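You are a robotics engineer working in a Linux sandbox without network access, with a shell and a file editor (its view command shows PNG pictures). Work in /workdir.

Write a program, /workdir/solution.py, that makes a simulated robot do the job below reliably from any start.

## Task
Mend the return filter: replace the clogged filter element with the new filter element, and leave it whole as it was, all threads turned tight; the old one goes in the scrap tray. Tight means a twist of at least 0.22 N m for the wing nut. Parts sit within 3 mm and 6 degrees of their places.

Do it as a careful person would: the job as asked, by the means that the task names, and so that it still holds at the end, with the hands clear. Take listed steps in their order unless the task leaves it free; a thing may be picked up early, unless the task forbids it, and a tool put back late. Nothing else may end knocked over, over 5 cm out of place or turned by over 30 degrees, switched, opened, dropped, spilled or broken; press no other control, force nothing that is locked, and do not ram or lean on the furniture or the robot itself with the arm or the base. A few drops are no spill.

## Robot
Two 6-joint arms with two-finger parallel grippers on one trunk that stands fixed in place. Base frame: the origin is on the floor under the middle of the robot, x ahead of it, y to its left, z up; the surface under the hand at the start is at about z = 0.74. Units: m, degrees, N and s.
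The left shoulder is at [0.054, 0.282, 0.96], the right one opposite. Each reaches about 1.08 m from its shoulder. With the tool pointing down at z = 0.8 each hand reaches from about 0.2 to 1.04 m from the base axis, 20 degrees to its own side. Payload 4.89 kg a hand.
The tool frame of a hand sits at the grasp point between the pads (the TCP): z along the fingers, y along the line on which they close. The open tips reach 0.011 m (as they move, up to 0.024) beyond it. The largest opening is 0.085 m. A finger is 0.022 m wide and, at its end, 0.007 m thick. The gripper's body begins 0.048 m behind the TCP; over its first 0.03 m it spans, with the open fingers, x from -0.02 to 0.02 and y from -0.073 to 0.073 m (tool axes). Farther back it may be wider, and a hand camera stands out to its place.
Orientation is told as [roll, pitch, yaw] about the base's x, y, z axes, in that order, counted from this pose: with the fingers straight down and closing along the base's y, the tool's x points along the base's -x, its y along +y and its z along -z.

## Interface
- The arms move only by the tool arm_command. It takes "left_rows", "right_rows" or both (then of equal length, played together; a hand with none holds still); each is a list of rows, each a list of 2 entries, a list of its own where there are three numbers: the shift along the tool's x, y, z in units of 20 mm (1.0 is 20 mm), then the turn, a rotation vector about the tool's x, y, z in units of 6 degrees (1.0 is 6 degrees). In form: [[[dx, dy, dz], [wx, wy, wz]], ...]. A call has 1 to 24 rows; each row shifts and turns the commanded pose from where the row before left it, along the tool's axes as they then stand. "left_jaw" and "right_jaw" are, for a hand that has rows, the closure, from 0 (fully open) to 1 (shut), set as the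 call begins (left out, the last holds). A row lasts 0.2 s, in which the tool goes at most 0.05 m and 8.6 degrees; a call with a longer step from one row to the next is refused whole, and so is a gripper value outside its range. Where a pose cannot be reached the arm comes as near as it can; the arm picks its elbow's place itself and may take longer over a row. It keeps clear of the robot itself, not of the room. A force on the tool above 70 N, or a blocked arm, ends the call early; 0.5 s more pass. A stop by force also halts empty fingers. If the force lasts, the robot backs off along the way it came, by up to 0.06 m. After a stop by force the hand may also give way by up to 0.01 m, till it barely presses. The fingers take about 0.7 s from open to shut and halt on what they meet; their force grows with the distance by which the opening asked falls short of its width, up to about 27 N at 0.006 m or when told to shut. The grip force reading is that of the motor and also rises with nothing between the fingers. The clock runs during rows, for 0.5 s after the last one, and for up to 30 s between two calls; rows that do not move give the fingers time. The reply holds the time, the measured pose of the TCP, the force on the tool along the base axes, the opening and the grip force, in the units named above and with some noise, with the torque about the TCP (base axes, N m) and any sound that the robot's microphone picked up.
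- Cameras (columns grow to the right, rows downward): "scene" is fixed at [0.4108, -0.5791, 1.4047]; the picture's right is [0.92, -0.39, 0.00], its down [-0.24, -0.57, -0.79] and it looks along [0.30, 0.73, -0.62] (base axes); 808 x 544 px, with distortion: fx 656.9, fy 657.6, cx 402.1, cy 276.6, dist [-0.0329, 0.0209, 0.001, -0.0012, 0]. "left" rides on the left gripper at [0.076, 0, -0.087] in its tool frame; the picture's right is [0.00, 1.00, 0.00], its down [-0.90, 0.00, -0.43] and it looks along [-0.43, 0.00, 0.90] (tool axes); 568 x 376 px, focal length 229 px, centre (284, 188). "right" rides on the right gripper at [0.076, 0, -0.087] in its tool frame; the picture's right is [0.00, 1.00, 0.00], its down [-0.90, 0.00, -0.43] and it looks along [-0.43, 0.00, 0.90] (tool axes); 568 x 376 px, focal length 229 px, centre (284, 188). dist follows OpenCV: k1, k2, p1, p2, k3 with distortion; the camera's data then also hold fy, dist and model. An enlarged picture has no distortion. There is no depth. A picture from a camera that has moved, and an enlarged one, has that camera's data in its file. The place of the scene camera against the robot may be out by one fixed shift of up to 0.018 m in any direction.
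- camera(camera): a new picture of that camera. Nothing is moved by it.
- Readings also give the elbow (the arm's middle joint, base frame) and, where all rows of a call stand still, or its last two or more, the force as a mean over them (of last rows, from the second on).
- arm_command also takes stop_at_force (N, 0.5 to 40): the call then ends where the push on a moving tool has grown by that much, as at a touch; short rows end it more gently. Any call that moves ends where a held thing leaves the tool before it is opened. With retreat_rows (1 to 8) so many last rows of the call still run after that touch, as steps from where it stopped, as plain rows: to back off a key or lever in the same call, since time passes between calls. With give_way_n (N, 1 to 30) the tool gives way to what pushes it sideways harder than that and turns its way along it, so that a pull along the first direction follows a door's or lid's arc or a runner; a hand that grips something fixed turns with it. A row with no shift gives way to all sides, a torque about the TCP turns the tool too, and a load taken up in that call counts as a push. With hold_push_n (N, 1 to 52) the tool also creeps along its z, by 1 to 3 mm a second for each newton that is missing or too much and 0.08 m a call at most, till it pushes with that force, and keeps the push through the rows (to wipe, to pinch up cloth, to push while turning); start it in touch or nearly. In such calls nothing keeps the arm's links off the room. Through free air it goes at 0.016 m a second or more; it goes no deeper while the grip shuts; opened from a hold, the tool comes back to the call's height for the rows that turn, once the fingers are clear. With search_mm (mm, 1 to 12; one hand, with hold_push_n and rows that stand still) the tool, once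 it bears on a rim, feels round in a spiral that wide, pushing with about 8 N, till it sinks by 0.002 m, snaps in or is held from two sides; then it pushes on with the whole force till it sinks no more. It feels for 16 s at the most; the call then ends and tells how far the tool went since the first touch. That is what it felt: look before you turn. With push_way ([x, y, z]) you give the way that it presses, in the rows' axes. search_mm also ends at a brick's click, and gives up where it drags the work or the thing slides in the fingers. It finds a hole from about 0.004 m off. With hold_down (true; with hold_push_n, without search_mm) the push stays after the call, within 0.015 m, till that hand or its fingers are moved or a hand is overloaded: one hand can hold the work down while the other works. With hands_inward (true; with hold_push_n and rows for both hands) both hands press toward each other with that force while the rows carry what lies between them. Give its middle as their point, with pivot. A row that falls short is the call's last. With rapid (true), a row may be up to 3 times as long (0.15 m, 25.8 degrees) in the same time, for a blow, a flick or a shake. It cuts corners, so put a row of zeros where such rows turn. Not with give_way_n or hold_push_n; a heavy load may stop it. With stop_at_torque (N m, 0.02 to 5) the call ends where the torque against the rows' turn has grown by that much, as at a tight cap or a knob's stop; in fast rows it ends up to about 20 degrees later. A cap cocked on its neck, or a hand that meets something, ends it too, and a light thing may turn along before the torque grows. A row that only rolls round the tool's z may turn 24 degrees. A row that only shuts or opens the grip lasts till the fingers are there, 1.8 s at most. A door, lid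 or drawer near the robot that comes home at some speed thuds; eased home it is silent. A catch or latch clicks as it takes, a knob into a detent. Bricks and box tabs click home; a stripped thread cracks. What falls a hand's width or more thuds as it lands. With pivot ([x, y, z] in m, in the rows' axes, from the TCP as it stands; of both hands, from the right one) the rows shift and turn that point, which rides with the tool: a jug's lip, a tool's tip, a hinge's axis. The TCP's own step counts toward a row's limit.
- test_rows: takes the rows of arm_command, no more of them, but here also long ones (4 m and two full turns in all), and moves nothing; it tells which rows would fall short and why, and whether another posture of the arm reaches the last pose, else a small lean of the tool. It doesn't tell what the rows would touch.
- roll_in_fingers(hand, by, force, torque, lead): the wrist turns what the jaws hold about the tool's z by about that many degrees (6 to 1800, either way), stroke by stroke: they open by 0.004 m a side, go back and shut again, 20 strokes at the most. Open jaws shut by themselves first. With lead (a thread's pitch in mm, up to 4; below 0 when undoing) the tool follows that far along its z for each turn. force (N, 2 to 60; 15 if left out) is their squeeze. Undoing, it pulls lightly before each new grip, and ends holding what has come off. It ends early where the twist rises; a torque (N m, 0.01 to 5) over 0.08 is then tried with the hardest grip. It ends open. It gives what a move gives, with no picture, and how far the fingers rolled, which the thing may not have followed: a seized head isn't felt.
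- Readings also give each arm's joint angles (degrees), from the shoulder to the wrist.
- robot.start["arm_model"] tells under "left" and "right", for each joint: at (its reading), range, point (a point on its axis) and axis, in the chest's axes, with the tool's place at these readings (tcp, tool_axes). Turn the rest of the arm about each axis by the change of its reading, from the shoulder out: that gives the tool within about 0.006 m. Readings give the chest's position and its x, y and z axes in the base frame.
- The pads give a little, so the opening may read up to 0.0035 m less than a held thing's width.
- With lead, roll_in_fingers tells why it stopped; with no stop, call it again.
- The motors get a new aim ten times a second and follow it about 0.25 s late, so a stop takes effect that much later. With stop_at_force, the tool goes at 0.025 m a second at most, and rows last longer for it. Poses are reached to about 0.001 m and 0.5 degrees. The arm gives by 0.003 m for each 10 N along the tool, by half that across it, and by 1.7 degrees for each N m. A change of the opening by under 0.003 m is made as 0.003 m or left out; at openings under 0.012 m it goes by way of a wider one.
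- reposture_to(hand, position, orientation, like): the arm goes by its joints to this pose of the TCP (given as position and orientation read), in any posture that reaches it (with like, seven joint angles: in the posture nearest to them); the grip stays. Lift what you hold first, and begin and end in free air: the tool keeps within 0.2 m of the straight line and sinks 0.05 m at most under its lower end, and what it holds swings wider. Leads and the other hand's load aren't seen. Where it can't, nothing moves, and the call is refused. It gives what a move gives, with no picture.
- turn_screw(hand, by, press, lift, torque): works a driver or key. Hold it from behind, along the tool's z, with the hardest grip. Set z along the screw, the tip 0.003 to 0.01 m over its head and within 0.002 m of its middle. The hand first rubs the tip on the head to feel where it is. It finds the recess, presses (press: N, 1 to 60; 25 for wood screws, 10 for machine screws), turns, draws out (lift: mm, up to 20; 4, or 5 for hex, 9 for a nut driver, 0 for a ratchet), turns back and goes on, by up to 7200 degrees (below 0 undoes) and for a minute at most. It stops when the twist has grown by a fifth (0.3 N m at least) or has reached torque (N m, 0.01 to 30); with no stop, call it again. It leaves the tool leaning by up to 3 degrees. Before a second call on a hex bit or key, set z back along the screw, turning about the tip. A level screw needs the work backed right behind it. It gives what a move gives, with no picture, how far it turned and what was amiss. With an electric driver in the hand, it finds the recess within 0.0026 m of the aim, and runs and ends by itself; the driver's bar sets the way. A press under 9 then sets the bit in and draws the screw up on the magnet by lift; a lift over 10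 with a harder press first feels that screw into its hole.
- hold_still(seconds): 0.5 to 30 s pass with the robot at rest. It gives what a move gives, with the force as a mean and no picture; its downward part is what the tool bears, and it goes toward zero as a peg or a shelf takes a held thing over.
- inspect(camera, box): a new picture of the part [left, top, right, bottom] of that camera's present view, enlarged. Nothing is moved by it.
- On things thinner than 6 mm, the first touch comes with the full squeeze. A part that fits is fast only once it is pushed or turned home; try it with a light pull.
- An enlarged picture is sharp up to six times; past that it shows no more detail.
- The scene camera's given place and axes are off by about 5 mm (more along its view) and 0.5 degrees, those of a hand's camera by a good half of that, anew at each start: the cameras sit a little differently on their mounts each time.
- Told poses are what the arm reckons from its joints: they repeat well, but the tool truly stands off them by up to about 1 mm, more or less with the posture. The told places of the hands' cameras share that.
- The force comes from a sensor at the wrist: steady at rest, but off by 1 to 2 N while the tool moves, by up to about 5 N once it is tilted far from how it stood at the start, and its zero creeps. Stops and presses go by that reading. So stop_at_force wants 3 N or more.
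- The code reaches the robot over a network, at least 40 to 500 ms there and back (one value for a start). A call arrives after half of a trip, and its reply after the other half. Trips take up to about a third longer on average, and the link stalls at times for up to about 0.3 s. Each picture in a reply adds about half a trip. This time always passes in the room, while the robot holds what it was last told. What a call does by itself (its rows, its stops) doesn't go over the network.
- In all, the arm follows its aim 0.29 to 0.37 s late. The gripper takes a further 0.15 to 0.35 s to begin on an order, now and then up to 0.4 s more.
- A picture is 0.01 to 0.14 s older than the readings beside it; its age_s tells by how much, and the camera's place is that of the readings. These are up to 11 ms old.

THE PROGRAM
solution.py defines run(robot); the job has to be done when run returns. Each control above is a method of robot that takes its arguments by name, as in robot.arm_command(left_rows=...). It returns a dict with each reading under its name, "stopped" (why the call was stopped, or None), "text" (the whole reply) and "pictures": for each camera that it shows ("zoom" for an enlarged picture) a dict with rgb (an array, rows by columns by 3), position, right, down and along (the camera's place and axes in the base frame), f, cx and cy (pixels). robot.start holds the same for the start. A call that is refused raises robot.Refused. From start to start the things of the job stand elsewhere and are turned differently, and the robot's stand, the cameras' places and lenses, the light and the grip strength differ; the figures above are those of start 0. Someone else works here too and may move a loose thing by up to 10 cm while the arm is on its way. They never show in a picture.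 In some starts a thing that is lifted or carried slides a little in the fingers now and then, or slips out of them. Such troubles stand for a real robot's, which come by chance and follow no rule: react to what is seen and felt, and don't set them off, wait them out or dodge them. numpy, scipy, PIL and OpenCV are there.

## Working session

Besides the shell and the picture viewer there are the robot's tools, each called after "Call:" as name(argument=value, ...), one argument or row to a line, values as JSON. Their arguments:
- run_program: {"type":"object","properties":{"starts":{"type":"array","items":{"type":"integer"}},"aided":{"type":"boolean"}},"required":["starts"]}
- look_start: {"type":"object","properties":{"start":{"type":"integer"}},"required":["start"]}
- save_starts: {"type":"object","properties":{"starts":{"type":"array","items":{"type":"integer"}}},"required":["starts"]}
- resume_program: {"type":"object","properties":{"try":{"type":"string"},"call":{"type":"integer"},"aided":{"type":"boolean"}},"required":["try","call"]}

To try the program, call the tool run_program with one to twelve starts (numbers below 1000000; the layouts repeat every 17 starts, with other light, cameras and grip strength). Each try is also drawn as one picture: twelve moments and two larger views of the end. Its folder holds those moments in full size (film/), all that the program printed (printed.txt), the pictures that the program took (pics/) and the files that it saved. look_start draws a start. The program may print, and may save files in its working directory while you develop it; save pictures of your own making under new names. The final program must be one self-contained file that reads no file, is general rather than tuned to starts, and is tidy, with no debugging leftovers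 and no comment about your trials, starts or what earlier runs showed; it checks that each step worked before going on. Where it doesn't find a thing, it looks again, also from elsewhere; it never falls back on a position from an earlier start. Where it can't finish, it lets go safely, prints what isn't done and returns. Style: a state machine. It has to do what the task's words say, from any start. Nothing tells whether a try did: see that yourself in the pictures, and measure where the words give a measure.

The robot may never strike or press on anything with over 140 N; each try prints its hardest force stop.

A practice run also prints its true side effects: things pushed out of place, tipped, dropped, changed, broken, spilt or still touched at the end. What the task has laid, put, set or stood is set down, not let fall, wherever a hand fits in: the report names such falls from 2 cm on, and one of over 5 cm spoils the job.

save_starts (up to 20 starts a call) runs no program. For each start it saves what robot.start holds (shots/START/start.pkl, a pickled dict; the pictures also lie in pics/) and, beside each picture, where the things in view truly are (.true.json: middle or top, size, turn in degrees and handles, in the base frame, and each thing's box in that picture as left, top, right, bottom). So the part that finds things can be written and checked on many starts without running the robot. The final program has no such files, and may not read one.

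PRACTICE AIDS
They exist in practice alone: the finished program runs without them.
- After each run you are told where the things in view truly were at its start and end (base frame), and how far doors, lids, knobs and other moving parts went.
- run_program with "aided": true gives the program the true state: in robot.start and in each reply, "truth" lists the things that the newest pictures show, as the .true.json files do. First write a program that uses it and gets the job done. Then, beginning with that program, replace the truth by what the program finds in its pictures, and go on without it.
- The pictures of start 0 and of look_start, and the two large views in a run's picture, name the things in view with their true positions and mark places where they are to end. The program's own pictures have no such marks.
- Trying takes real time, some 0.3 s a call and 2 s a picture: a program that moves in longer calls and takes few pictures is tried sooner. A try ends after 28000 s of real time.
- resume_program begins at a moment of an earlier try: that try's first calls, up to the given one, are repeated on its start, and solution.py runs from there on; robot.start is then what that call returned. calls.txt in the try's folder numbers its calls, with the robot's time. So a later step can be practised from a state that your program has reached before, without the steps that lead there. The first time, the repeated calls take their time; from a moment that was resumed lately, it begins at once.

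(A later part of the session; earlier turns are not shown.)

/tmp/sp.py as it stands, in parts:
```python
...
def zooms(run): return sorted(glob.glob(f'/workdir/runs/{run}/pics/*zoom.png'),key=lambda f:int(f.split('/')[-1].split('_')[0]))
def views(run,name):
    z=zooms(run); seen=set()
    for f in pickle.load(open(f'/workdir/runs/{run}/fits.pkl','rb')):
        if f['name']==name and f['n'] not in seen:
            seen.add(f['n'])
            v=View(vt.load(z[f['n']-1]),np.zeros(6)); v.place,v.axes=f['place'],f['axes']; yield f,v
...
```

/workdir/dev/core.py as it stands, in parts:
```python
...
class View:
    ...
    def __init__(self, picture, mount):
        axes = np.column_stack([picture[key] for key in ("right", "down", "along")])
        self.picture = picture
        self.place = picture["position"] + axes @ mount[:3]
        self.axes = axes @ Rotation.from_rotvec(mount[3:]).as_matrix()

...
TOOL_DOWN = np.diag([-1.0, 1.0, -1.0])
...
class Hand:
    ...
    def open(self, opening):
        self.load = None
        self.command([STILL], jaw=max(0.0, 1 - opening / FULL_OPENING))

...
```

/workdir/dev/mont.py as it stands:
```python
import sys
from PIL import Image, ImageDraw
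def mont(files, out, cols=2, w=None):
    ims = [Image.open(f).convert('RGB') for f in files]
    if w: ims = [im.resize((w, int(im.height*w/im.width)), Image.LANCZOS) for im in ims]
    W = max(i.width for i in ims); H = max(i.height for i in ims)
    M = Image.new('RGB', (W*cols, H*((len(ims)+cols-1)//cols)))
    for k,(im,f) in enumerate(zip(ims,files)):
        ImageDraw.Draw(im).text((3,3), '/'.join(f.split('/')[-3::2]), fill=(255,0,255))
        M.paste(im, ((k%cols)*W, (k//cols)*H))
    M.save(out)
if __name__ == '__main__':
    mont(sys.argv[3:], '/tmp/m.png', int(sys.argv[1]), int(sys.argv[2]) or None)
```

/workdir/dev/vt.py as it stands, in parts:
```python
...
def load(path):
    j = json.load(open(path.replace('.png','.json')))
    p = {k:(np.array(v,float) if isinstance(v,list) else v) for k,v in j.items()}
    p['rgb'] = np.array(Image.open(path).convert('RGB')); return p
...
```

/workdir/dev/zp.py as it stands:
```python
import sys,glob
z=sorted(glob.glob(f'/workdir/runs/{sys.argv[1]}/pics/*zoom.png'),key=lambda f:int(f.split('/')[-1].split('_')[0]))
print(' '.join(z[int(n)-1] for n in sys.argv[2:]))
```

```bash
cd /workdir && n=$(grep -n '>> start_nut' runs/012_start5/log.txt | head -1 | cut -d: -f1); sed -n "$n,+100p" runs/012_start5/log.txt | grep -v inspect | cut -c1-190 | sed -E 's/ +/ /g'
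```

```text
>> start_nut right
>> thread right
384 t=512 r n1 d=[ 0.7 -0.1 9. ] w=[0. 0. 0.] p=[0.7348, -0.0107, 0.919] o=[-0.1, 0.0, 90.3] F=[0.1, -0.3, 0.1] Tz=-0.03 op=0.0168 g=30.7 
385 t=514 r n4 d=[0 0 0] w=[0 0 0] p=[0.7348, -0.0108, 0.9187] o=[-0.1, 0.0, 90.3] F=[0.4, -0.5, 0.3] Tz=-0.03 op=0.0168 g=30.5 
386 t=515 r n1 d=[ 0.3 -0.1 6. ] w=[0. 0. 0.] p=[0.7352, -0.0121, 0.9123] o=[-0.1, 0.0, 90.3] F=[0.5, -0.6, -0.1] Tz=0.0 op=0.0168 g=30.7 
387 t=517 r n8 d=[ 0. 0. 11.8] w=[0. 0. 0.] _force=3.50 p=[0.7352, -0.0115, 0.9062] o=[-0.1, -0.1, 90.3] F=[-0.5, 1.2, 0.1] Tz=-0.02 op=0.0168 g=31.1 STOP stopped in row 7 (right hand): t
388 t=518 r n1 d=[0. 0. 0.8] w=[0. 0. 0.] p=[0.735, -0.0115, 0.9057] o=[-0.1, -0.1, 90.3] F=[0.0, 1.4, 0.3] Tz=-0.01 op=0.0168 g=31.0 
389 t=520 r n8 d=[0. 0. 0.6] w=[ 0. 0. 180.] p=[0.7353, -0.0106, 0.9047] o=[0.0, 0.0, -90.1] F=[-0.6, 2.8, -0.6] Tz=0.0 op=0.0168 g=30.8 
390 t=521 r n1 d=[ 0. 0. -0.8] w=[0. 0. 0.] p=[0.7353, -0.011, 0.9049] o=[-0.1, 0.0, -90.1] F=[-0.6, 2.7, -1.6] Tz=0.0 op=0.0168 g=30.7 
391 t=522 r n1 d=[0 0 0] w=[0 0 0] ht_jaw=0.35 p=[0.7354, -0.012, 0.9051] o=[-0.1, 0.0, -90.1] F=[-0.1, 0.0, -0.3] Tz=-0.03 op=0.0557 g=0.0 
>> tighten
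392 t=523 r n1 d=[0 0 0] w=[0 0 0] ht_jaw=0.35 p=[0.7354, -0.012, 0.9051] o=[-0.1, 0.0, -90.1] F=[-0.3, 0.0, -0.1] Tz=-0.04 op=0.0557 g=0.0 
 FIT NUT z86 score=0.90 c=[ 0.735 -0.0104 0.8892] dg=[0.06 0.7 8.18] tilt=0.0 T [0.735, -0.01, 0.887] [0.877, 0.896] tilt 0
394 t=525 r n1 d=[0 0 0] w=[0 0 0] ht_jaw=0.35 p=[0.7354, -0.012, 0.9051] o=[-0.1, 0.0, -90.1] F=[-0.3, -0.2, -0.4] Tz=-0.03 op=0.0557 g=0.1 
 wing_angle (91.0, [-90.0], [0.877], np.float64(0.8782))
396 t=527 r n9 d=[ 0.2 -0. -0.2] w=[ 0. 0. -181.] p=[0.7354, -0.012, 0.9052] o=[0.1, -0.1, 91.2] F=[-0.2, -0.4, -0.3] Tz=-0.02 op=0.0557 g=0.1 
397 t=529 r n1 d=[0 0 0] w=[0 0 0] ht_jaw=1.00 p=[0.7353, -0.0119, 0.9052] o=[0.2, -0.1, 91.0] F=[-0.7, -0.9, 0.0] Tz=0.0 op=0.0168 g=31.1 
398 t=531 r n9 d=[0. 0. 0.6] w=[ 0. 0. 181.] torque=0.12 p=[0.7352, -0.0105, 0.9051] o=[0.0, 0.3, -90.1] F=[-1.0, 2.7, 0.4] Tz=0.01 op=0.0168 g=31.2 
399 t=533 r n1 d=[0 0 0] w=[0 0 0] ht_jaw=0.35 p=[0.7355, -0.0116, 0.9051] o=[-0.2, -0.1, -90.1] F=[-0.2, 0.2, -0.3] Tz=-0.02 op=0.0557 g=0.0 
 wing_angle (90.0, [89.0], [0.877], np.float64(0.8776))
401 t=535 r n8 d=[ 0.1 -0. -0.1] w=[ 0. 0. -180.] p=[0.7357, -0.0115, 0.9052] o=[0.0, -0.2, 90.3] F=[-0.1, -0.3, 0.0] Tz=0.0 op=0.0557 g=0.1 
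402 t=537 r n1 d=[0 0 0] w=[0 0 0] ht_jaw=1.00 p=[0.7351, -0.0115, 0.9051] o=[0.0, -0.2, 90.2] F=[-0.7, 0.4, 0.4] Tz=-0.01 op=0.0168 g=30.3 
403 t=540 r n8 d=[0. 0. 0.6] w=[ 0. 0. 180.] torque=0.12 p=[0.7352, -0.0106, 0.9047] o=[0.0, 0.3, -90.1] F=[-0.1, 3.9, 1.7] Tz=-0.01 op=0.0168 g=30.8 
404 t=542 r n1 d=[0 0 0] w=[0 0 0] ht_jaw=0.35 p=[0.7353, -0.0099, 0.9044] o=[0.0, 0.4, -90.4] F=[0.0, 0.1, 0.5] Tz=-0.03 op=0.0557 g=0.1 
 wing_angle (90.0, [-91.0], [0.876], np.float64(0.8769))
406 t=545 r n8 d=[ 0.2 -0.1 0.2] w=[ 0. 0. -180.] p=[0.7354, -0.0118, 0.9039] o=[0.1, 0.1, 90.1] F=[0.4, -0.4, 0.7] Tz=-0.02 op=0.0557 g=0.1 
407 t=546 r n1 d=[0 0 0] w=[0 0 0] ht_jaw=1.00 p=[0.7353, -0.0118, 0.9039] o=[0.1, 0.0, 90.1] F=[0.2, -0.1, 0.6] Tz=0.0 op=0.0168 g=30.4 
408 t=548 r n8 d=[0. 0. 0.6] w=[ 0. 0. 180.] torque=0.12 p=[0.7353, -0.0105, 0.9038] o=[-0.1, 0.3, -90.2] F=[-0.8, 2.5, 0.2] Tz=0.02 op=0.0168 g=30.7 
409 t=550 r n1 d=[0 0 0] w=[0 0 0] ht_jaw=0.35 p=[0.7352, -0.0116, 0.9037] o=[-0.2, 0.1, -90.0] F=[0.0, -0.2, 0.0] Tz=-0.02 op=0.0557 g=0.1 
 wing_angle (89.0, [89.0], [0.876], np.float64(0.8763))
411 t=552 r n8 d=[ 0.1 -0.1 -0.1] w=[ 0. 0. -179.] p=[0.7351, -0.0117, 0.9029] o=[0.0, 0.0, 89.3] F=[-0.2, -0.2, 0.1] Tz=-0.03 op=0.0557 g=0.1 
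412 t=554 r n1 d=[0 0 0] w=[0 0 0] ht_jaw=1.00 p=[0.7352, -0.0117, 0.9029] o=[0.0, 0.1, 89.2] F=[0.6, 0.2, 0.1] Tz=-0.03 op=0.0168 g=31.0 
413 t=556 r n8 d=[0. 0. 0.6] w=[ 0. 0. 179.] torque=0.12 p=[0.7353, -0.0112, 0.9026] o=[-0.1, 0.2, -90.2] F=[-1.0, 2.2, 0.1] Tz=0.01 op=0.0168 g=30.5 
414 t=558 r n1 d=[0 0 0] w=[0 0 0] ht_jaw=0.35 p=[0.7348, -0.0119, 0.9026] o=[-0.1, 0.2, -90.2] F=[0.1, -0.3, 0.0] Tz=-0.02 op=0.0557 g=0.1 
 wing_angle (90.0, [-91.0], [0.875], np.float64(0.8757))
416 t=560 r n8 d=[ 0.1 0.1 -0.4] w=[ 0. 0. -180.] p=[0.735, -0.0114, 0.9025] o=[0.1, 0.1, 90.2] F=[0.0, -0.1, -0.5] Tz=-0.03 op=0.0557 g=0.0 
417 t=562 r n1 d=[0 0 0] w=[0 0 0] ht_jaw=1.00 p=[0.7353, -0.0114, 0.9025] o=[0.0, 0.1, 90.1] F=[1.2, -0.2, 0.1] Tz=-0.03 op=0.0168 g=30.5 
418 t=564 r n8 d=[0. 0. 0.6] w=[ 0. 0. 180.] torque=0.12 p=[0.7352, -0.0104, 0.9019] o=[-0.1, 0.3, -90.0] F=[-0.3, 3.6, 0.3] Tz=0.02 op=0.0168 g=31.1 
419 t=566 r n1 d=[0 0 0] w=[0 0 0] ht_jaw=0.35 p=[0.7348, -0.0115, 0.9012] o=[0.1, -0.3, -90.0] F=[0.0, 0.2, 0.6] Tz=-0.03 op=0.0557 g=0.0 
 wing_angle (91.0, [89.0], [0.874], np.float64(0.8751))
421 t=568 r n9 d=[ 0. -0.1 -0.3] w=[ 0. 0. -181.] p=[0.7352, -0.0116, 0.9013] o=[0.1, -0.1, 91.0] F=[0.4, 0.4, 0.4] Tz=-0.02 op=0.0557 g=0.2 
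422 t=570 r n1 d=[0 0 0] w=[0 0 0] ht_jaw=1.00 p=[0.7352, -0.0116, 0.9013] o=[0.1, -0.1, 91.0] F=[0.2, -0.2, 0.4] Tz=-0.01 op=0.0168 g=30.4 
423 t=572 r n9 d=[0. 0. 0.6] w=[ 0. 0. 181.] torque=0.12 p=[0.7353, -0.0106, 0.9012] o=[0.0, 0.3, -90.1] F=[0.0, 2.7, 0.0] Tz=0.02 op=0.0168 g=30.8 
424 t=574 r n1 d=[0 0 0] w=[0 0 0] ht_jaw=0.35 p=[0.7349, -0.0115, 0.9011] o=[-0.2, -0.1, -90.1] F=[0.1, -0.6, -0.3] Tz=-0.03 op=0.0557 g=0.0 
 wing_angle (89.0, [-92.0], [0.874], np.float64(0.8744))
426 t=576 r n8 d=[ 0.1 -0. -0.5] w=[ 0. 0. -179.] p=[0.736, -0.0118, 0.9014] o=[0.0, -0.2, 89.1] F=[-0.2, 0.0, -0.4] Tz=-0.02 op=0.0557 g=0.0 
427 t=578 r n1 d=[0 0 0] w=[0 0 0] ht_jaw=1.00 p=[0.7354, -0.0119, 0.9012] o=[0.0, -0.1, 88.9] F=[0.0, 0.0, 0.1] Tz=-0.03 op=0.0168 g=30.5 
428 t=580 r n8 d=[0. 0. 0.6] w=[ 0. 0. 179.] torque=0.12 p=[0.7354, -0.0105, 0.9008] o=[-0.1, 0.2, -90.1] F=[-0.9, 2.7, 0.2] Tz=0.0 op=0.0168 g=30.6 
429 t=582 r n1 d=[0 0 0] w=[0 0 0] ht_jaw=0.35 p=[0.7349, -0.0117, 0.9009] o=[-0.1, 0.2, -90.1] F=[-0.4, -0.3, 0.1] Tz=-0.02 op=0.0557 g=0.1 
 wing_angle (90.0, [89.0], [0.873], np.float64(0.8738))
431 t=584 r n8 d=[ 0.3 -0.1 -0.3] w=[ 0. 0. -180.] p=[0.7345, -0.0119, 0.9008] o=[-0.2, 0.0, 90.3] F=[-0.2, -0.3, 0.1] Tz=-0.02 op=0.0557 g=0.0 
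432 t=586 r n1 d=[0 0 0] w=[0 0 0] ht_jaw=1.00 p=[0.735, -0.0119, 0.9007] o=[-0.3, 0.0, 90.1] F=[2.2, -0.1, -0.2] Tz=-0.02 op=0.0168 g=31.0 
433 t=588 r n8 d=[0. 0. 0.6] w=[ 0. 0. 180.] torque=0.12 p=[0.735, -0.0106, 0.9007] o=[-0.1, 0.2, -90.1] F=[2.5, 2.5, 0.5] Tz=0.02 op=0.0168 g=30.8 
434 t=590 r n1 d=[0 0 0] w=[0 0 0] ht_jaw=0.35 p=[0.7348, -0.0119, 0.8997] o=[-0.1, 0.2, -90.1] F=[0.1, -0.2, 0.1] Tz=-0.03 op=0.0557 g=0.1 
 wing_angle (88.0, [-92.0], [0.872], np.float64(0.8732))
436 t=592 r n8 d=[-0.1 0. -0.1] w=[ 0. 0. -178.] p=[0.7349, -0.0118, 0.9] o=[0.1, 0.1, 88.4] F=[0.2, -0.4, 0.0] Tz=-0.05 op=0.0557 g=0.1 
437 t=593 r n1 d=[0 0 0] w=[0 0 0] ht_jaw=1.00 p=[0.7351, -0.0118, 0.9] o=[0.1, 0.1, 88.2] F=[0.4, -0.5, 0.8] Tz=-0.03 op=0.0168 g=30.7 
438 t=596 r n8 d=[0. 0. 0.6] w=[ 0. 0. 178.] torque=0.12 p=[0.7352, -0.0102, 0.8999] o=[-0.1, 0.3, -90.3] F=[1.8, 3.3, 0.9] Tz=0.0 op=0.0168 g=30.8 
439 t=599 r n1 d=[0 0 0] w=[0 0 0] ht_jaw=0.35 p=[0.7351, -0.0094, 0.8995] o=[-0.1, 0.3, -90.5] F=[0.6, -0.2, 0.4] Tz=-0.02 op=0.0557 g=0.0 
 wing_angle (91.0, [90.0], [0.872], np.float64(0.8726))
441 t=602 r n9 d=[ 0. -0.1 -0.2] w=[ 0. 0. -181.] p=[0.7354, -0.0117, 0.8994] o=[0.1, -0.2, 91.0] F=[0.5, 0.2, 0.0] Tz=-0.05 op=0.0557 g=0.1 
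442 t=603 r n1 d=[0 0 0] w=[0 0 0] ht_jaw=1.00 p=[0.735, -0.0119, 0.899] o=[0.0, -0.2, 90.9] F=[2.7, -0.3, 0.1] Tz=-0.05 op=0.0168 g=30.4 
443 t=607 r n9 d=[0. 0. 0.6] w=[ 0. 0. 181.] torque=0.12 p=[0.7351, -0.0103, 0.8988] o=[-0.1, 0.3, -90.0] F=[0.5, 2.8, 1.0] Tz=0.01 op=0.0168 g=31.1 
444 t=608 r n1 d=[0 0 0] w=[0 0 0] ht_jaw=0.35 p=[0.7344, -0.0116, 0.8979] o=[0.0, 0.2, -90.1] F=[0.6, -0.2, -0.2] Tz=-0.04 op=0.0557 g=0.0 
 wing_angle (88.0, [-91.0], [0.871], np.float64(0.8719))
446 t=611 r n8 d=[ 0.1 -0.1 -0.3] w=[ 0. 0. -178.] p=[0.7349, -0.0115, 0.8985] o=[0.2, 0.1, 88.1] F=[-0.1, 0.0, 0.0] Tz=-0.02 op=0.0557 g=0.1 
447 t=612 r n1 d=[0 0 0] w=[0 0 0] ht_jaw=1.00 p=[0.7349, -0.0115, 0.8985] o=[0.2, 0.1, 87.9] F=[-0.2, -0.4, 0.0] Tz=-0.02 op=0.0168 g=30.8 
448 t=616 r n18 d=[0. 0. 0.6] w=[ 0. 0. 178.] torque=0.12 p=[0.735, -0.0107, 0.8981] o=[-0.1, 0.3, -90.3] F=[1.9, 2.9, 0.1] Tz=0.01 op=0.0168 g=31.1 
449 t=618 r n1 d=[0 0 0] w=[0 0 0] ht_jaw=0.35 p=[0.7348, -0.0121, 0.8982] o=[-0.2, 0.0, -90.1] F=[0.2, -0.3, -0.5] Tz=-0.02 op=0.0557 g=0.1 
 wing_angle (91.0, [91.0], [0.871], np.float64(0.8713))
451 t=620 r n9 d=[ 0. -0. -0.4] w=[ 0. 0. -181.] p=[0.7347, -0.012, 0.8982] o=[0.0, 0.0, 91.1] F=[0.0, 0.1, 0.3] Tz=-0.04 op=0.0557 g=0.0 
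452 t=622 r n1 d=[0 0 0] w=[0 0 0] ht_jaw=1.00 p=[0.7348, -0.012, 0.8982] o=[0.0, 0.0, 91.1] F=[0.4, -0.3, 0.3] Tz=-0.03 op=0.0168 g=31.1 
453 t=627 r n19 d=[0. 0. 0.6] w=[ 0. 0. 181.] torque=0.12 p=[0.7351, -0.0103, 0.8982] o=[0.0, 0.3, -90.2] F=[1.5, 3.2, -0.2] Tz=0.06 op=0.0168 g=30.8 
454 t=628 r n1 d=[0 0 0] w=[0 0 0] ht_jaw=0.35 p=[0.7344, -0.0118, 0.8983] o=[-0.1, 0.2, -90.2] F=[0.0, -0.6, 0.3] Tz=-0.02 op=0.0557 g=0.2 
 wing_angle (91.0, [-88.0], [0.87], np.float64(0.8707))
456 t=631 r n9 d=[-0. -0.1 -0.1] w=[ 0. 0. -181.] p=[0.7348, -0.0116, 0.898] o=[0.2, 0.1, 90.9] F=[-0.1, -0.3, 0.7] Tz=-0.03 op=0.0557 g=0.0 
457 t=633 r n1 d=[0 0 0] w=[0 0 0] ht_jaw=1.00 p=[0.7349, -0.0116, 0.898] o=[0.2, 0.1, 90.8] F=[-0.5, 0.2, 0.2] Tz=-0.03 op=0.0168 g=31.2 
458 t=634 r n19 d=[0. 0. 0.6] w=[ 0. 0. 181.] torque=0.12 p=[0.7349, -0.0117, 0.898] o=[0.2, 0.1, 82.3] F=[1.0, -0.6, 0.2] Tz=-0.14 op=0.0168 g=30.3 STOP stopped in row 3 (right hand): 
459 t=635 r n4 d=[0 0 0] w=[0 0 0] p=[0.7349, -0.0117, 0.898] o=[0.2, 0.1, 82.7] F=[1.1, -0.5, 0.9] Tz=-0.06 op=0.0168 g=30.8 
460 t=637 r n1 d=[0 0 0] w=[0 0 0] ht_jaw=0.35 p=[0.7349, -0.0116, 0.898] o=[0.2, 0.1, 82.7] F=[0.5, -0.3, 0.3] Tz=-0.01 op=0.0547 g=0.1 
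 wing_angle (88.0, [-92.0], [0.87], np.float64(0.8707))
462 t=638 r n1 d=[-0.6 0. -0.1] w=[ 0. 0. -5.7] p=[0.7353, -0.0107, 0.8981] o=[0.2, 0.1, 88.4] F=[0.4, 0.3, -0.1] Tz=-0.03 op=0.0547 g=0.2 
463 t=639 r n1 d=[0 0 0] w=[0 0 0] ht_jaw=1.00 p=[0.7351, -0.0107, 0.898] o=[0.2, 0.2, 88.4] F=[-0.8, 0.1, 0.3] Tz=-0.04 op=0.0168 g=30.2 
464 t=640 r n18 d=[0. 0. 0.6] w=[ 0. 0. 178.] torque=0.12 p=[0.7351, -0.0106, 0.898] o=[0.2, 0.1, 86.5] F=[0.0, 0.0, 0.0] Tz=-0.12 op=0.0168 g=30.6 STOP stopped in row 2 (right hand): t
465 t=642 r n4 d=[0 0 0] w=[0 0 0] p=[0.7351, -0.0106, 0.898] o=[0.2, 0.1, 86.6] F=[-0.2, 0.0, 0.5] Tz=-0.05 op=0.0168 g=31.3 
466 t=643 r n1 d=[0 0 0] w=[0 0 0] ht_jaw=0.35 p=[0.7351, -0.0106, 0.898] o=[0.2, 0.1, 86.6] F=[0.1, -0.1, -0.1] Tz=-0.03 op=0.0547 g=0.0 
```

```bash
cd /workdir && grep -v inspect runs/012_start5/log.txt | tail -28 | cut -c1-190 | sed -E 's/ +/ /g'; for s in 0 1 5; do grep wing_angle runs/012_start$s/log.txt | head -14 | sed -E 's/.*wing_angle \(([0-9.]+), \[([-0-9.]*)\], \[([0-9.]*)\].*\(([0-9.]+)\)\)/\1|\2|\3|\4/' | tr '\n' ' '; echo; done; n=$(grep -n 'nut_on_thread' runs/012_start0/log.txt | tail -1 | cut -d: -f1); sed -n "$((n-16)),$((n+6))p" runs/012_start0/log.txt | cut -c1-190 | sed -E 's/ +/ /g'
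```

```text
847 t=1057 r n1 d=[ 0.4 -0.2 -0.1] w=[ 0. 0. -7.4] p=[0.7348, -0.0107, 0.8986] o=[0.0, 0.0, 82.0] F=[0.9, 0.2, 0.6] Tz=-0.03 op=0.0547 g=0.0 
848 t=1059 r n1 d=[0 0 0] w=[0 0 0] ht_jaw=1.00 p=[0.7348, -0.0107, 0.8986] o=[0.0, 0.0, 82.0] F=[1.2, 0.3, 1.1] Tz=-0.03 op=0.0168 g=30.7 
849 t=1060 r n18 d=[0. 0. 0.6] w=[ 0. 0. 172.] torque=0.12 p=[0.7348, -0.0107, 0.8986] o=[0.0, 0.0, 78.9] F=[0.4, 0.5, 0.9] Tz=-0.17 op=0.0168 g=31.1 STOP stopped in row 2 (right hand):
850 t=1061 r n4 d=[0 0 0] w=[0 0 0] p=[0.7348, -0.0107, 0.8986] o=[0.0, 0.0, 79.1] F=[0.7, 0.3, 0.5] Tz=-0.09 op=0.0168 g=30.7 
851 t=1062 r n1 d=[0. 0. 0.] w=[0. 0. 8.] p=[0.7348, -0.0106, 0.8986] o=[0.0, 0.0, 71.6] F=[0.7, -0.4, 1.0] Tz=0.09 op=0.0168 g=30.5 
852 t=1064 r n4 d=[0 0 0] w=[0 0 0] p=[0.7348, -0.0106, 0.8986] o=[0.0, 0.0, 71.5] F=[0.7, 0.0, 1.2] Tz=0.03 op=0.0168 g=30.5 
853 t=1064 r n1 d=[0. 0. 0.] w=[0. 0. 8.] p=[0.7347, -0.0106, 0.8986] o=[0.0, 0.0, 63.7] F=[0.7, -0.1, 1.0] Tz=0.09 op=0.0168 g=30.8 
854 t=1066 r n4 d=[0 0 0] w=[0 0 0] p=[0.7348, -0.0106, 0.8986] o=[0.0, 0.0, 63.6] F=[0.2, 0.3, 1.4] Tz=0.04 op=0.0168 g=30.5 
855 t=1067 r n1 d=[0. 0. 0.] w=[0. 0. 8.] p=[0.7347, -0.0105, 0.8986] o=[0.0, 0.0, 55.5] F=[0.2, 0.4, 1.4] Tz=0.08 op=0.0168 g=30.5 
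856 t=1068 r n4 d=[0 0 0] w=[0 0 0] p=[0.7347, -0.0105, 0.8986] o=[0.0, 0.0, 55.5] F=[0.6, 0.2, 1.1] Tz=0.03 op=0.0168 g=31.1 
857 t=1069 r n1 d=[0. 0. 0.] w=[0. 0. 8.] p=[0.7348, -0.0106, 0.8986] o=[0.0, 0.0, 47.8] F=[0.5, 0.3, 1.4] Tz=0.18 op=0.0168 g=31.1 
858 t=1070 r n4 d=[0 0 0] w=[0 0 0] p=[0.7348, -0.0106, 0.8986] o=[0.0, 0.0, 47.6] F=[1.0, 0.5, 1.3] Tz=0.06 op=0.0168 g=30.9 
859 t=1071 r n1 d=[0. 0. 0.] w=[0. 0. 8.] p=[0.7348, -0.0106, 0.8986] o=[0.1, 0.1, 39.9] F=[0.6, -0.3, 1.4] Tz=0.31 op=0.0168 g=30.6 
860 t=1073 r n4 d=[0 0 0] w=[0 0 0] p=[0.7348, -0.0106, 0.8986] o=[0.1, 0.1, 39.6] F=[0.3, 0.1, 1.2] Tz=0.14 op=0.0168 g=30.8 
861 t=1074 r n1 d=[0. 0. 0.] w=[0. 0. 7.6] p=[0.7348, -0.0106, 0.8986] o=[0.1, 0.1, 32.7] F=[1.5, 0.3, 0.8] Tz=0.4 op=0.0168 g=30.8 
862 t=1075 r n4 d=[0 0 0] w=[0 0 0] p=[0.7348, -0.0106, 0.8986] o=[0.1, 0.1, 32.4] F=[1.1, 0.2, 0.9] Tz=0.18 op=0.0168 g=30.1 
863 t=1076 r n1 d=[0. 0. 0.] w=[0. 0. 6.] p=[0.7348, -0.0105, 0.8986] o=[0.1, 0.1, 26.7] F=[1.0, 0.2, 1.3] Tz=0.49 op=0.0168 g=30.8 
864 t=1077 r n4 d=[0 0 0] w=[0 0 0] p=[0.7348, -0.0105, 0.8986] o=[0.1, 0.1, 26.4] F=[0.0, 1.1, 1.0] Tz=0.3 op=0.0168 g=30.6 
865 t=1078 r n1 d=[0. 0. 0.] w=[0. 0. 2.5] p=[0.7348, -0.0105, 0.8986] o=[0.1, 0.1, 24.3] F=[1.9, 0.6, 1.0] Tz=0.55 op=0.0173 g=31.5 
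866 t=1080 r n4 d=[0 0 0] w=[0 0 0] p=[0.7348, -0.0105, 0.8986] o=[0.1, 0.1, 23.9] F=[1.7, 0.5, 1.0] Tz=0.3 op=0.0173 g=30.5 
867 t=1080 r n1 d=[0. 0. 0.] w=[0. 0. 2.5] p=[0.7348, -0.0105, 0.8986] o=[0.1, 0.1, 21.9] F=[0.8, 0.3, 1.3] Tz=0.58 op=0.0173 g=31.0 
868 t=1082 r n4 d=[0 0 0] w=[0 0 0] p=[0.7348, -0.0105, 0.8986] o=[0.1, 0.1, 21.5] F=[0.5, 0.7, 1.3] Tz=0.38 op=0.0173 g=31.0 
869 t=1083 r n1 d=[0 0 0] w=[0 0 0] ht_jaw=0.35 p=[0.7348, -0.0105, 0.8986] o=[0.1, 0.1, 21.0] F=[0.4, 0.4, 1.4] Tz=-0.03 op=0.0552 g=0.0 
>> check
870 t=1084 r n2 d=[ 0. 0. -29.4] w=[0. 0. 0.] p=[0.7346, -0.0105, 0.9275] o=[0.1, 0.1, 21.0] F=[0.6, 0.3, 0.6] Tz=-0.01 op=0.0552 g=0.0 
871 t=1085 r n1 d=[ 0. -0.6 -0.2] w=[0. 0. 0.] p=[0.7351, -0.0118, 0.9288] o=[0.1, 0.1, 21.0] F=[0.1, 0.8, 0.7] Tz=-0.02 op=0.0552 g=0.0 
 FIT FILTER z163 score=0.75 c=[ 0.7349 -0.0102 0.881 ] dg=[-0.09 0.87 0. ] tilt=0.0 T [0.735, -0.01, 0.814] [0.748, 0.881] tilt 0
873 t=1089 r n14 d=[ 310.7 -350.8 -121.7] w=[ 0. 0. 21.7] p=[0.493, -0.4159, 1.0498] o=[0.1, -0.1, -1.0] F=[-0.1, 0.1, 0.9] Tz=-0.01 op=0.0552 g=0.0 
90.0|-90.0|0.87|0.8708 90.0|90.0|0.871|0.8714 90.0|-90.0|0.871|0.872 90.0|90.0|0.872|0.8727 90.0|-90.0|0.872|0.8733 90.0|90.0|0.873|0.8739 90.0|-90.0|0.874|0.8745 91.0|90.0|0.874|0.8752 90.0|-91.0|0.875|0.8758 90.0|89.0|0.876|0.8764 90.0|-90.0|0.876|0.877 90.0|90.0|0.877|0.8777 90.0|-90.0|0.877|0.8783 90.0|90.0|0.74|0.74 
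90.0|-90.0|0.87|0.8709 90.0|90.0|0.871|0.8715 90.0|-90.0|0.871|0.8722 90.0|90.0|0.872|0.8728 90.0|-90.0|0.872|0.8734 90.0|90.0|0.873|0.874 90.0|-90.0|0.874|0.8747 90.0|90.0|0.874|0.8753 90.0|-90.0|0.875|0.8759 90.0|90.0|0.876|0.8765 89.0|-91.0|0.876|0.8772 90.0|90.0|0.877|0.8778 90.0|-90.0|0.877|0.8784 90.0|90.0|0.74|0.74 
90.0|-90.0|0.87|0.8706 91.0|90.0|0.871|0.8712 90.0|-91.0|0.871|0.8719 89.0|89.0|0.872|0.8725 90.0|-90.0|0.872|0.8731 90.0|90.0|0.873|0.8737 90.0|-90.0|0.874|0.8744 89.0|90.0|0.874|0.875 91.0|-89.0|0.875|0.8756 90.0|90.0|0.876|0.8762 90.0|-90.0|0.876|0.8769 91.0|90.0|0.877|0.8775 90.0|-91.0|0.877|0.8781 89.0|89.0|0.74|0.74 
 nut_on_thread True
100 t=148 l n1 d=[0 0 0] w=[0 0 0] ft_jaw=0.35 p=[0.6858, 0.041, 0.9063] o=[0.3, 0.1, 90.1] F=[-0.1, -0.4, 0.2] Tz=-0.01 op=0.0558 g=0.0 
101 inspect z22 [220, 186, 344, 268]
 wing_angle (90.0, [-90.0], [0.877], np.float64(0.8783))
102 t=150 l n8 d=[-0.1 0.2 -0.2] w=[ 0. 0. 180.] p=[0.6852, 0.0414, 0.9063] o=[-0.3, 0.0, -90.0] F=[-0.3, -1.0, -0.5] Tz=-0.01 op=0.0558 g=0.0 
103 t=152 l n1 d=[0 0 0] w=[0 0 0] ft_jaw=1.00 p=[0.6852, 0.0413, 0.9065] o=[-0.1, -0.1, -89.8] F=[0.1, -0.5, -0.3] Tz=-0.01 op=0.0167 g=27.1 
104 t=154 l n8 d=[ 0. 0. -0.6] w=[ 0. 0. -180.] p=[0.6851, 0.0401, 0.9071] o=[0.0, 0.3, 90.1] F=[-0.3, -3.5, 0.5] Tz=-0.02 op=0.0167 g=26.4 
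105 t=156 l n4 d=[0 0 0] w=[0 0 0] p=[0.6851, 0.0401, 0.9072] o=[-0.1, 0.3, 90.2] F=[-0.6, -3.4, 0.6] Tz=-0.01 op=0.0167 g=26.7 
106 t=157 l n1 d=[ 0. 0. -1.1] w=[0. 0. 0.] p=[0.6852, 0.0402, 0.908] o=[0.0, 0.3, 90.1] F=[-1.1, -3.2, -0.2] Tz=-0.01 op=0.0167 g=26.8 
107 t=158 l n4 d=[0 0 0] w=[0 0 0] p=[0.6852, 0.0402, 0.9081] o=[0.0, 0.3, 90.1] F=[-1.1, -3.3, -0.5] Tz=-0.01 op=0.0167 g=26.8 
108 t=159 l n1 d=[ 0. 0. -1.1] w=[0. 0. 0.] p=[0.6857, 0.0411, 0.909] o=[-0.1, 0.2, 90.0] F=[-0.1, -0.7, -0.1] Tz=-0.02 op=0.0167 g=26.5 
109 t=161 l n4 d=[0 0 0] w=[0 0 0] p=[0.6856, 0.041, 0.909] o=[-0.1, 0.2, 89.8] F=[0.0, -0.6, 0.0] Tz=-0.01 op=0.0167 g=26.9 
110 t=162 l n1 d=[ 0. 0. -1.1] w=[0. 0. 0.] p=[0.6856, 0.0411, 0.91] o=[-0.1, 0.2, 89.8] F=[0.4, 0.0, -0.6] Tz=-0.03 op=0.0167 g=26.7 
111 t=163 l n4 d=[0 0 0] w=[0 0 0] p=[0.6856, 0.0411, 0.9099] o=[-0.1, 0.2, 89.8] F=[0.4, -0.6, -0.5] Tz=-0.03 op=0.0167 g=26.6 
112 t=164 l n1 d=[ 0. 0. -1.1] w=[0. 0. 0.] p=[0.6855, 0.041, 0.9117] o=[-0.1, 0.2, 89.8] F=[0.2, -0.6, -0.1] Tz=-0.02 op=0.0167 g=26.8 
113 t=166 l n4 d=[0 0 0] w=[0 0 0] p=[0.6856, 0.041, 0.9116] o=[-0.1, 0.2, 89.8] F=[0.2, -0.8, -0.4] Tz=-0.02 op=0.0167 g=26.9 
 nut_on_thread False
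114 inspect z23 [234, 190, 328, 253]
 FIT NUT z23 score=0.20 c=[0.6857 0.0443 0.8899] dg=[0.15 3.28 0. ] tilt=0.0 T [0.686, 0.042, 0.892] [0.883, 0.902] tilt 0
115 t=168 l n5 d=[ 0. 0. -20.] w=[0. 0. 0.] p=[0.685, 0.0413, 0.9317] o=[0.0, 0.2, 89.8] F=[-0.2, -0.5, -0.8] Tz=-0.02 op=0.0167 g=26.9 
>> lay_out left
116 t=170 l n5 d=[-169.2 -14.7 -2.2] w=[0. 0. 0.] p=[0.6999, 0.2103, 0.9334] o=[-0.1, 0.2, 89.8] F=[-0.2, -0.5, -0.3] Tz=-0.01 op=0.0167 g=26.4 
117 camera z23 
```

```bash
cd /workdir && cat > /tmp/st.py <<'EOF'
import sys; sys.path.insert(0,'/tmp')
from sp import *
import json
def toolpose(j):
    A=np.column_stack([j[k] for k in ('right','down','along')]); return np.array(j['position']),A
def rot(o): return Rotation.from_euler('xyz',o,degrees=True).as_matrix()@TOOL_DOWN
for s in (0,1,5):
    run=f'012_start{s}'; z=zooms(run); F=pickle.load(open(f'/workdir/runs/{run}/fits.pkl','rb')); R=[]
    for f in F:
        if not f['pose']: continue
        h,p,o=f['pose']; c,A=toolpose(json.load(open(z[f['n']-1].replace('.png','.json'))))
        T=rot(o); R.append((h,f['name'],f['where'][-2:],o[2],np.append(T.T@(c-p)*1000,Rotation.from_matrix(T.T@A@np.array([[0,1,0],[-.9,0,-.435],[-.435,0,.9]])).as_rotvec(degrees=True))))
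    h=max('left','right',key=lambda h:sum(r[0]==h for r in R)); X=np.array([r[4] for r in R if r[0]==h]); X=X[np.linalg.norm(X[:,:3]-np.median(X[:,:3],0),axis=1)<10]
    print(s,np.median(X,0),X.std(0))
    if s==0:
        for r in R:
            if r[1]=='NUT' and r[0]==h: print(r[2],r[3],r[4]-np.median(X,0))
EOF
python3 /tmp/st.py | head -24; python3 dev/mont.py 3 0 $(python3 dev/zp.py 012_start0 124 125 126)
```

```text
0 [ 76.2    0.7  -86.37   0.01   0.27   0.  ] [0.44 0.4  0.24 0.05 0.05 0.04]
['come_to_nut', 'see'] -80.0 [ 1.16 -0.49 -0.07 -0.01  0.01 -0.05]
['take_load', 'see'] 89.8 [-0.9  -0.91 -0.17 -0.01  0.07 -0.03]
['g', 'check_hold'] 89.8 [-0.4  -1.01  0.13 -0.01  0.08 -0.05]
['locate', 'see'] 0.0 [ 0.05 -0.1   0.4  -0.01 -0.03 -0.  ]
['pick', 'see'] -89.8 [ 0.8  -0.83  0.27 -0.04  0.01 -0.04]
['take_load', 'see'] -89.8 [ 0.9  -0.63 -0.13 -0.05  0.02 -0.04]
['g', 'check_hold'] 89.9 [-0.75 -0.68 -0.06  0.    0.09  0.05]
['g', 'check_hold'] 90.3 [-0.45 -0.85 -0.26 -0.    0.09 -0.  ]
['locate', 'see'] 0.1 [-0.05 -0.27 -0.26 -0.03  0.02 -0.05]
['pick', 'see'] -89.9 [ 1.   -0.72  0.07 -0.1  -0.02  0.  ]
['take_load', 'see'] -89.9 [ 1.1  -0.57 -0.33 -0.03 -0.05  0.  ]
['g', 'check_hold'] 90.2 [-0.6  -0.74  0.07 -0.01  0.04  0.04]
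['g', 'check_hold'] 90.1 [-0.35 -0.77  0.13  0.04  0.05  0.02]
['locate', 'see'] 0.3 [-0.05 -0.36 -0.2  -0.1   0.08 -0.07]
['pick', 'see'] -89.8 [ 0.95 -0.58  0.03 -0.1  -0.03 -0.04]
['take_load', 'see'] -89.8 [ 0.85 -0.63 -0.14 -0.05 -0.02 -0.04]
['g', 'check_hold'] 90.3 [-0.95 -0.56 -0.1   0.02  0.07  0.01]
['g', 'check_hold'] 90.2 [-0.75 -1.04 -0.1  -0.06  0.09 -0.04]
['locate', 'see'] 0.0 [ 0.4  -0.05 -0.1   0.11  0.08  0.04]
['pick', 'see'] -90.2 [ 1.2  -0.57  0.44 -0.05 -0.06 -0.04]
['take_load', 'see'] -90.2 [ 0.85 -0.67 -0.3  -0.09  0.02 -0.04]
['g', 'check_hold'] 90.1 [-0.65 -1.02  0.    0.05  0.05  0.01]
['g', 'check_hold'] 90.0 [-0.55 -0.7  -0.1   0.    0.06 -0.  ]
```

View /tmp/m.png

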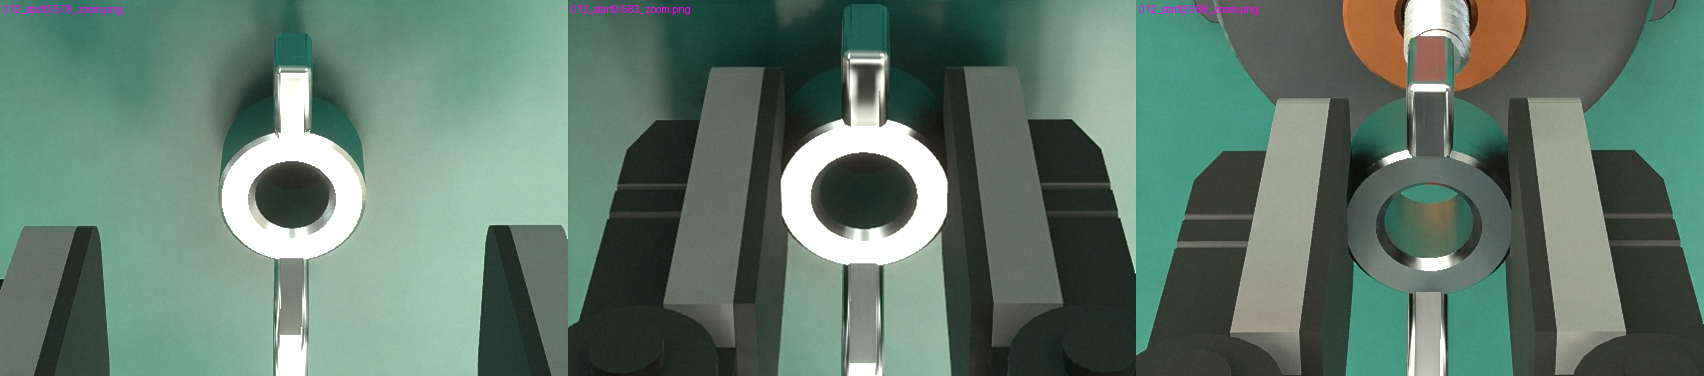

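```bash
cd /workdir && cat > /tmp/st.py <<'EOF'
import sys; sys.path.insert(0,'/tmp')
from sp import *
import json
def rot(o): return Rotation.from_euler('xyz',o,degrees=True).as_matrix()@TOOL_DOWN
for s in (0,1,2,3,5,6,9,10):
    run=f'012_start{s}'; z=zooms(run); F=pickle.load(open(f'/workdir/runs/{run}/fits.pkl','rb')); R=[]
    for f in F:
        if not f['pose']: continue
        h,p,o=f['pose']; j=json.load(open(z[f['n']-1].replace('.png','.json'))); c=np.array(j['position'])
        if np.linalg.norm(c-p)<0.13: R.append((h,np.array(p),rot(o),c,o[2]))
    h=max('left','right',key=lambda h:sum(r[0]==h for r in R)); R=[r for r in R if r[0]==h]
    A=np.vstack([np.hstack([r[2][:2,:2],np.eye(2)]) for r in R]); b=np.concatenate([(r[3]-r[1]-r[2][:,2]*-0.087)[:2] for r in R])*1000
    x=np.linalg.lstsq(A,b,rcond=None)[0]; res=(b-A@x).reshape(-1,2)
    print(s,h,len(R),'t,delta',x,'res',res.std(0),'z',np.mean([(r[3]-r[1]-r[2][:,0]*.076)[2] for r in R])*1000)
    P=np.array([r[1] for r in R]); B=np.column_stack([P-P.mean(0),np.ones(len(P))]); k=np.linalg.lstsq(B,res,rcond=None)[0]; print('    slope mm/m',k[:3].T.ravel().round(1),(res-B@k).std(0))
print(j)
EOF
python3 /tmp/st.py; cat start0/pics/000_left.json; grep -v '^ \|^>>' runs/012_start0/calls.txt | sed -n 1,8p | cut -c1-300
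```

```text
0 left 147 t,delta [76.33 -0.01  0.1   0.81] res [0.21 0.22] z 86.37206939978003
    slope mm/m [-0.6 -0.2  0.3  0.7 -0.5 -0.3] [0.2  0.21]
1 left 128 t,delta [76.34 -0.03 -0.03  0.75] res [0.22 0.21] z 86.39754654849882
    slope mm/m [-1.3 -0.1  0.9 -0.1  0.   0.3] [0.2  0.21]
2 left 96 t,delta [76.29  0.    0.58 -0.22] res [0.19 0.18] z 86.39721670573071
    slope mm/m [ 0.3  0.2 -0.2 -0.1  0.3 -0.1] [0.19 0.18]
3 left 143 t,delta [76.3  -0.    0.49 -0.56] res [0.21 0.27] z 86.36655202828798
    slope mm/m [-0.6  0.3  0.7  0.7 -0.6 -0.8] [0.2  0.26]
5 right 74 t,delta [76.33  0.    0.09 -0.31] res [0.21 0.15] z 86.56732175897432
    slope mm/m [-0.4 -0.2  0.   0.   0.1 -0.4] [0.21 0.15]
6 left 153 t,delta [76.28 -0.02  0.7  -0.14] res [0.23 0.24] z 86.41729601298448
    slope mm/m [-0.2  0.2  0.2 -0.4 -0.7 -0.1] [0.23 0.23]
9 right 119 t,delta [76.27 -0.05  0.14 -0.27] res [0.26 0.26] z 86.56581229458449
    slope mm/m [-0.8 -0.   1.  -0.7 -0.6 -0.1] [0.25 0.25]
10 right 272 t,delta [76.3  -0.07  0.01  0.14] res [0.23 0.4 ] z 86.66159902779614
    slope mm/m [-0.5  0.2  0.7 -0.5 -2.6  0.6] [0.22 0.3 ]
{'position': [0.3871, 0.0414, 1.1158], 'right': [-0.0002, 1.0, -0.0038], 'down': [0.9028, 0.0018, 0.43], 'along': [0.43, -0.0032, -0.9028], 'f': 1371.2, 'cx': 424.5, 'cy': -242.5, 'age_s': 0.038}
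{"position": [0.4706, 0.2639, 1.1934], "right": [-0.0003, 1.0, -0.0012], "down": [0.9023, 0.0008, 0.4312], "along": [0.4312, -0.001, -0.9023], "f": 229.3, "cx": 284.0, "cy": 188.0, "age_s": 0.025}1 1.9 s arm_command
2 2.1 s camera
3 3.0 s inspect
4 4.0 s inspect
5 6.4 s arm_command
6 6.5 s camera
7 7.2 s inspect
8 8.0 s inspect
```

```bash
cd /workdir && for s in 2 6 9 10 15 16; do echo "== $s"; grep -B1 'check_hold' runs/012_start$s/log.txt | grep -v '^--' | paste - - | grep False | grep -v 'FIT NUT z[0-9]* score=0.[678]' | sed -E 's/ +FIT ([A-Z]+) (z[0-9]+) (score=[0-9.]+) c=\[[^]]*\] dg=(\[[^]]*\]).*tilt ([0-9]+|None)?\s+check_hold [a-z ]+(True|False) HOLD tool=/\1 \2 \3 \4 T\5 \6 /; s/ +/ /g' | cut -c1-150; done; for s in 2 10 15 16; do echo "== $s"; grep -n -B3 'left the' runs/012_start$s/log.txt | grep -v 'FIT\|inspect\|camera\|^--\|SETBACK' | sed -E 's/ +/ /g; s/o=\[[^]]*\]//; s/Tz=[-0-9.]*//; s/the commanded.*(heard|$)/\1/' | cut -c1-200; done
```

```text
== 2
HOUSING z34 score=0.26 [-1.76 -0.18 0. ] T0 False [ 0.94 0.19 73.2 ] free: score 0.79 d=[-0.05 -0.27 3.09] tilt=0.1
SPRING z38 score=0.72 [-1.33 0.72 0. ] T0 False [-0.34 -0.54 25.3 ] free: score 0.70 d=[ 3.87 0.44 -4.26] tilt=-0.5
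SPRING z84 score=0.71 [-2.05 -0.41 0. ] T0 False [-0.79 0.52 26.2 ] free: score 0.69 d=[-0.29 -0.15 1.06] tilt=1.0
SPRING z85 score=0.71 [-1.53 -0.31 0. ] T0 False [-0.79 0.52 26.2 ] free: score 0.68 d=[-0.65 0. 0.65] tilt=1.7
HOUSING z95 score=0.41 [-0.46 0.11 0. ] T0 False [ 0.88 -0.26 72.8 ] free: score 0.72 d=[0.13 0.1 0.63] tilt=0.1
== 6
SPRING z35 score=0.65 [-0.65 0.33 0. ] T0 False [ 0.39 -0.48 25.7 ] free: score 0.63 d=[-1.35 1.05 0.95] tilt=2.2
COLLAR z78 score=0.91 [-0.71 0.01 0. ] T0 False [-0.94 0.03 25.8 ] free: score 0.90 d=[0.58 0.01 0.19] tilt=-1.0
COLLAR z79 score=0.91 [-0.91 -0.61 0. ] T0 False [-0.94 0.03 25.8 ] free: score 0.88 d=[ 0.73 -0.61 0.27] tilt=-0.9
== 9
== 10
NUT z23 score=0.20 [0.48 1.77 0. ] T0 False [ 0.06 0. 32.13] free: score 0.70 d=[-0.26 -0.6 -3.7 ] tilt=-0.2
SPRING z36 score=0.71 [ 0.86 -0.45 0. ] T0 False [ 0.15 0.69 25.8 ] free: score 0.67 d=[-3.18 -0.35 2.9 ] tilt=-1.5
BYPASS z44 score=0.63 [0.8 0.23 0. ] T0 False [-0.52 -0.02 23. ] free: score 0.84 d=[-0.34 0.24 -0.74] tilt=-0.2
ELEM z48 score=0.56 [ 0.8 -0.34 0. ] T0 False [-0.62 -0.02 51.6 ] free: score 0.85 d=[ 0.51 -0.39 -1.15] tilt=-0.0
ELEM z67 score=0.82 [ 0.07 -0.8 0. ] T0 False [ 0.1 0.26 51.5 ] free: score 0.84 d=[ 0.07 -0.8 -0.15] tilt=-0.1
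SPRING z94 score=0.69 [2. 0.14 0. ] T0 False [ 1.42 0.51 25.6 ] free: score 0.66 d=[-3.21 0.2 1.53] tilt=-0.2
HOUSING z105 score=0.67 [0.21 1. 0. ] T0 False [ 0.82 -0.31 72.3 ] free: score 0.80 d=[ 0.15 0.99 -0.32] tilt=0.0
== 15
HOUSING z31 score=0.56 [ 1.03 -0.23 0. ] T0 False [ 0.06 -0.91 73. ] free: score 0.78 d=[-0.46 -0.29 -0.42] tilt=-0.1
ELEM z56 score=0.78 [-0.45 -0.55 0. ] T0 False [-0.13 -0.13 51.4 ] free: score 0.86 d=[ 0.81 -0.54 -0.44] tilt=0.0
MAGNET z72 score=0.47 [-2.05 0.88 0. ] T1 False [ 0.32 -1.18 24.9 ] free: score 0.74 d=[0.27 0.55 3.15] tilt=-0.4
== 16
HOUSING z31 score=0.62 [ 0.92 -0.04 0. ] T0 False [ 0.43 0.25 72.3 ] free: score 0.83 d=[-0.35 -0.1 -0.56] tilt=0.2
== 2
154-113 t=165 l n5 d=[ 0. 0. -20.] w=[0. 0. 0.] p=[0.8355, 0.04, 0.9313]  F=[0.2, -0.3, -0.7]  op=0.0167 g=28.6 
155->> lay_out left
156:114 t=167 l n5 d=[-110.1 125.4 -2. ] w=[0. 0. 0.] p=[0.71, 0.1503, 0.9327]  F=[-0.1, 0.1, 0.2]  op=0.0 g=20.0 STOP stopped in row 5 (left hand): the held thing left the tool; 
== 10
176- check_hold sealing collar True HOLD tool=[ 0.06 0.26 25.9 ] free: score 0.89 d=[ 0.25 -0.27 -0.5 ] tilt=-0.4
177:125 t=196 r n6 d=[ 13.5 -0.1 153.6] w=[0. 0. 0.] p=[0.6434, 0.0701, 0.805]  F=[-0.5, 0.4, 0.4]  op=0.0 g=24.2 STOP stopped in row 5 (right hand): the held thing left the tool; 
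361-241 t=369 l n1 d=[0 0 0] w=[0 0 0] ft_jaw=1.00 p=[0.8039, 0.2002, 0.7908]  F=[0.4, 0.1, 0.3]  op=0.0445 g=30.0 
364:243 t=371 l n7 d=[ 0. 0. -160.9] w=[0. 0. 0.] p=[0.8031, 0.2007, 0.913]  F=[-0.1, -0.2, 0.3]  op=0.0262 g=1.6 STOP stopped in row 6 (left hand): the held thing left the tool; 
461-303 t=471 r n1 d=[0 0 0] w=[0 0 0] ht_jaw=1.00 p=[0.4903, -0.1706, 0.7915]  F=[-0.3, 0.6, 1.4]  op=0.0445 g=29.8 
464:305 t=473 r n7 d=[ 0. 0. -161.4] w=[0. 0. 0.] p=[0.4906, -0.1701, 0.8845]  F=[-0.7, 0.6, 0.8]  op=0.0103 g=2.1 STOP stopped in row 5 (right hand): the held thing left the tool; 
842-553 t=861 r n7 d=[ 0. 0. -160.9] w=[0. 0. 0.] p=[0.6413, 0.0697, 0.9284]  F=[0.0, 0.5, 0.8]  op=0.0167 g=30.0 
843:554 t=862 r n23 d=[-65.3 -78.4 0.1] w=[ 0. 0. -179.] p=[0.663, 0.0407, 0.9283]  F=[-0.3, 0.7, 1.3]  op=0.0 g=24.1 STOP stopped in row 6 (right hand): the held thing left the tool; 
== 15
259- check_hold magnet ring True HOLD tool=[ 0.31 -1.17 25.2 ] free: score 0.81 d=[ 0.36 0.35 -1.38] tilt=-0.4
260:181 t=287 l n6 d=[ 18.7 0.8 154.8] w=[0. 0. 0.] p=[0.6905, -0.0598, 0.774]  F=[0.3, -1.7, -2.0]  op=0.0 g=22.5 STOP stopped in row 6 (left hand): the held thing left the tool; 
473->> recover
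474-317 t=508 l n0 d=0 w=0 econds=1.50 p=[0.8861, 0.0869, 0.928]  F=[0.9, -1.0, -2.1]  op=0.0315 g=27.9 
475->> lay_out left
476:318 t=508 l n7 d=[ 176.8 -147. 0.3] w=[0. 0. 0.] p=[0.8555, 0.0624, 0.9282]  F=[0.8, -1.2, -2.5]  op=0.0 g=22.5 STOP stopped in row 2 (left hand): the held thing left the tool; 
== 16
221-155 t=261 r n5 d=[ 0. 0. -20.] w=[0. 0. 0.] p=[0.8359, -0.0592, 0.8909]  F=[0.1, 0.3, -0.6]  op=0.0179 g=31.8 
222-156 t=263 r n2 d=[ 0. 0. -37.1] w=[0. 0. 0.] p=[0.836, -0.0593, 0.9274]  F=[0.3, 0.2, -0.6]  op=0.0179 g=31.3 
223->> lay_out right
224:157 t=265 r n7 d=[ 105.3 -190.6 -0.2] w=[0. 0. 0.] p=[0.7306, -0.2502, 0.9287]  F=[-0.2, 0.8, -0.5]  op=0.0 g=25.9 STOP stopped in row 7 (right hand): the held thing left the tool; 
419-277 t=440 r n7 d=[ 0. 0. -164.2] w=[0. 0. 0.] p=[0.64, -0.2297, 0.9285]  F=[0.2, 0.1, -0.9]  op=0.0419 g=32.0 
420:278 t=442 r n8 d=[-195.9 170. 0.3] w=[0. 0. 0.] p=[0.7499, -0.1341, 0.9284]  F=[-0.2, -0.2, -0.4]  op=0.0 g=2.1 STOP stopped in row 5 (right hand): the held thing left the tool; 
```

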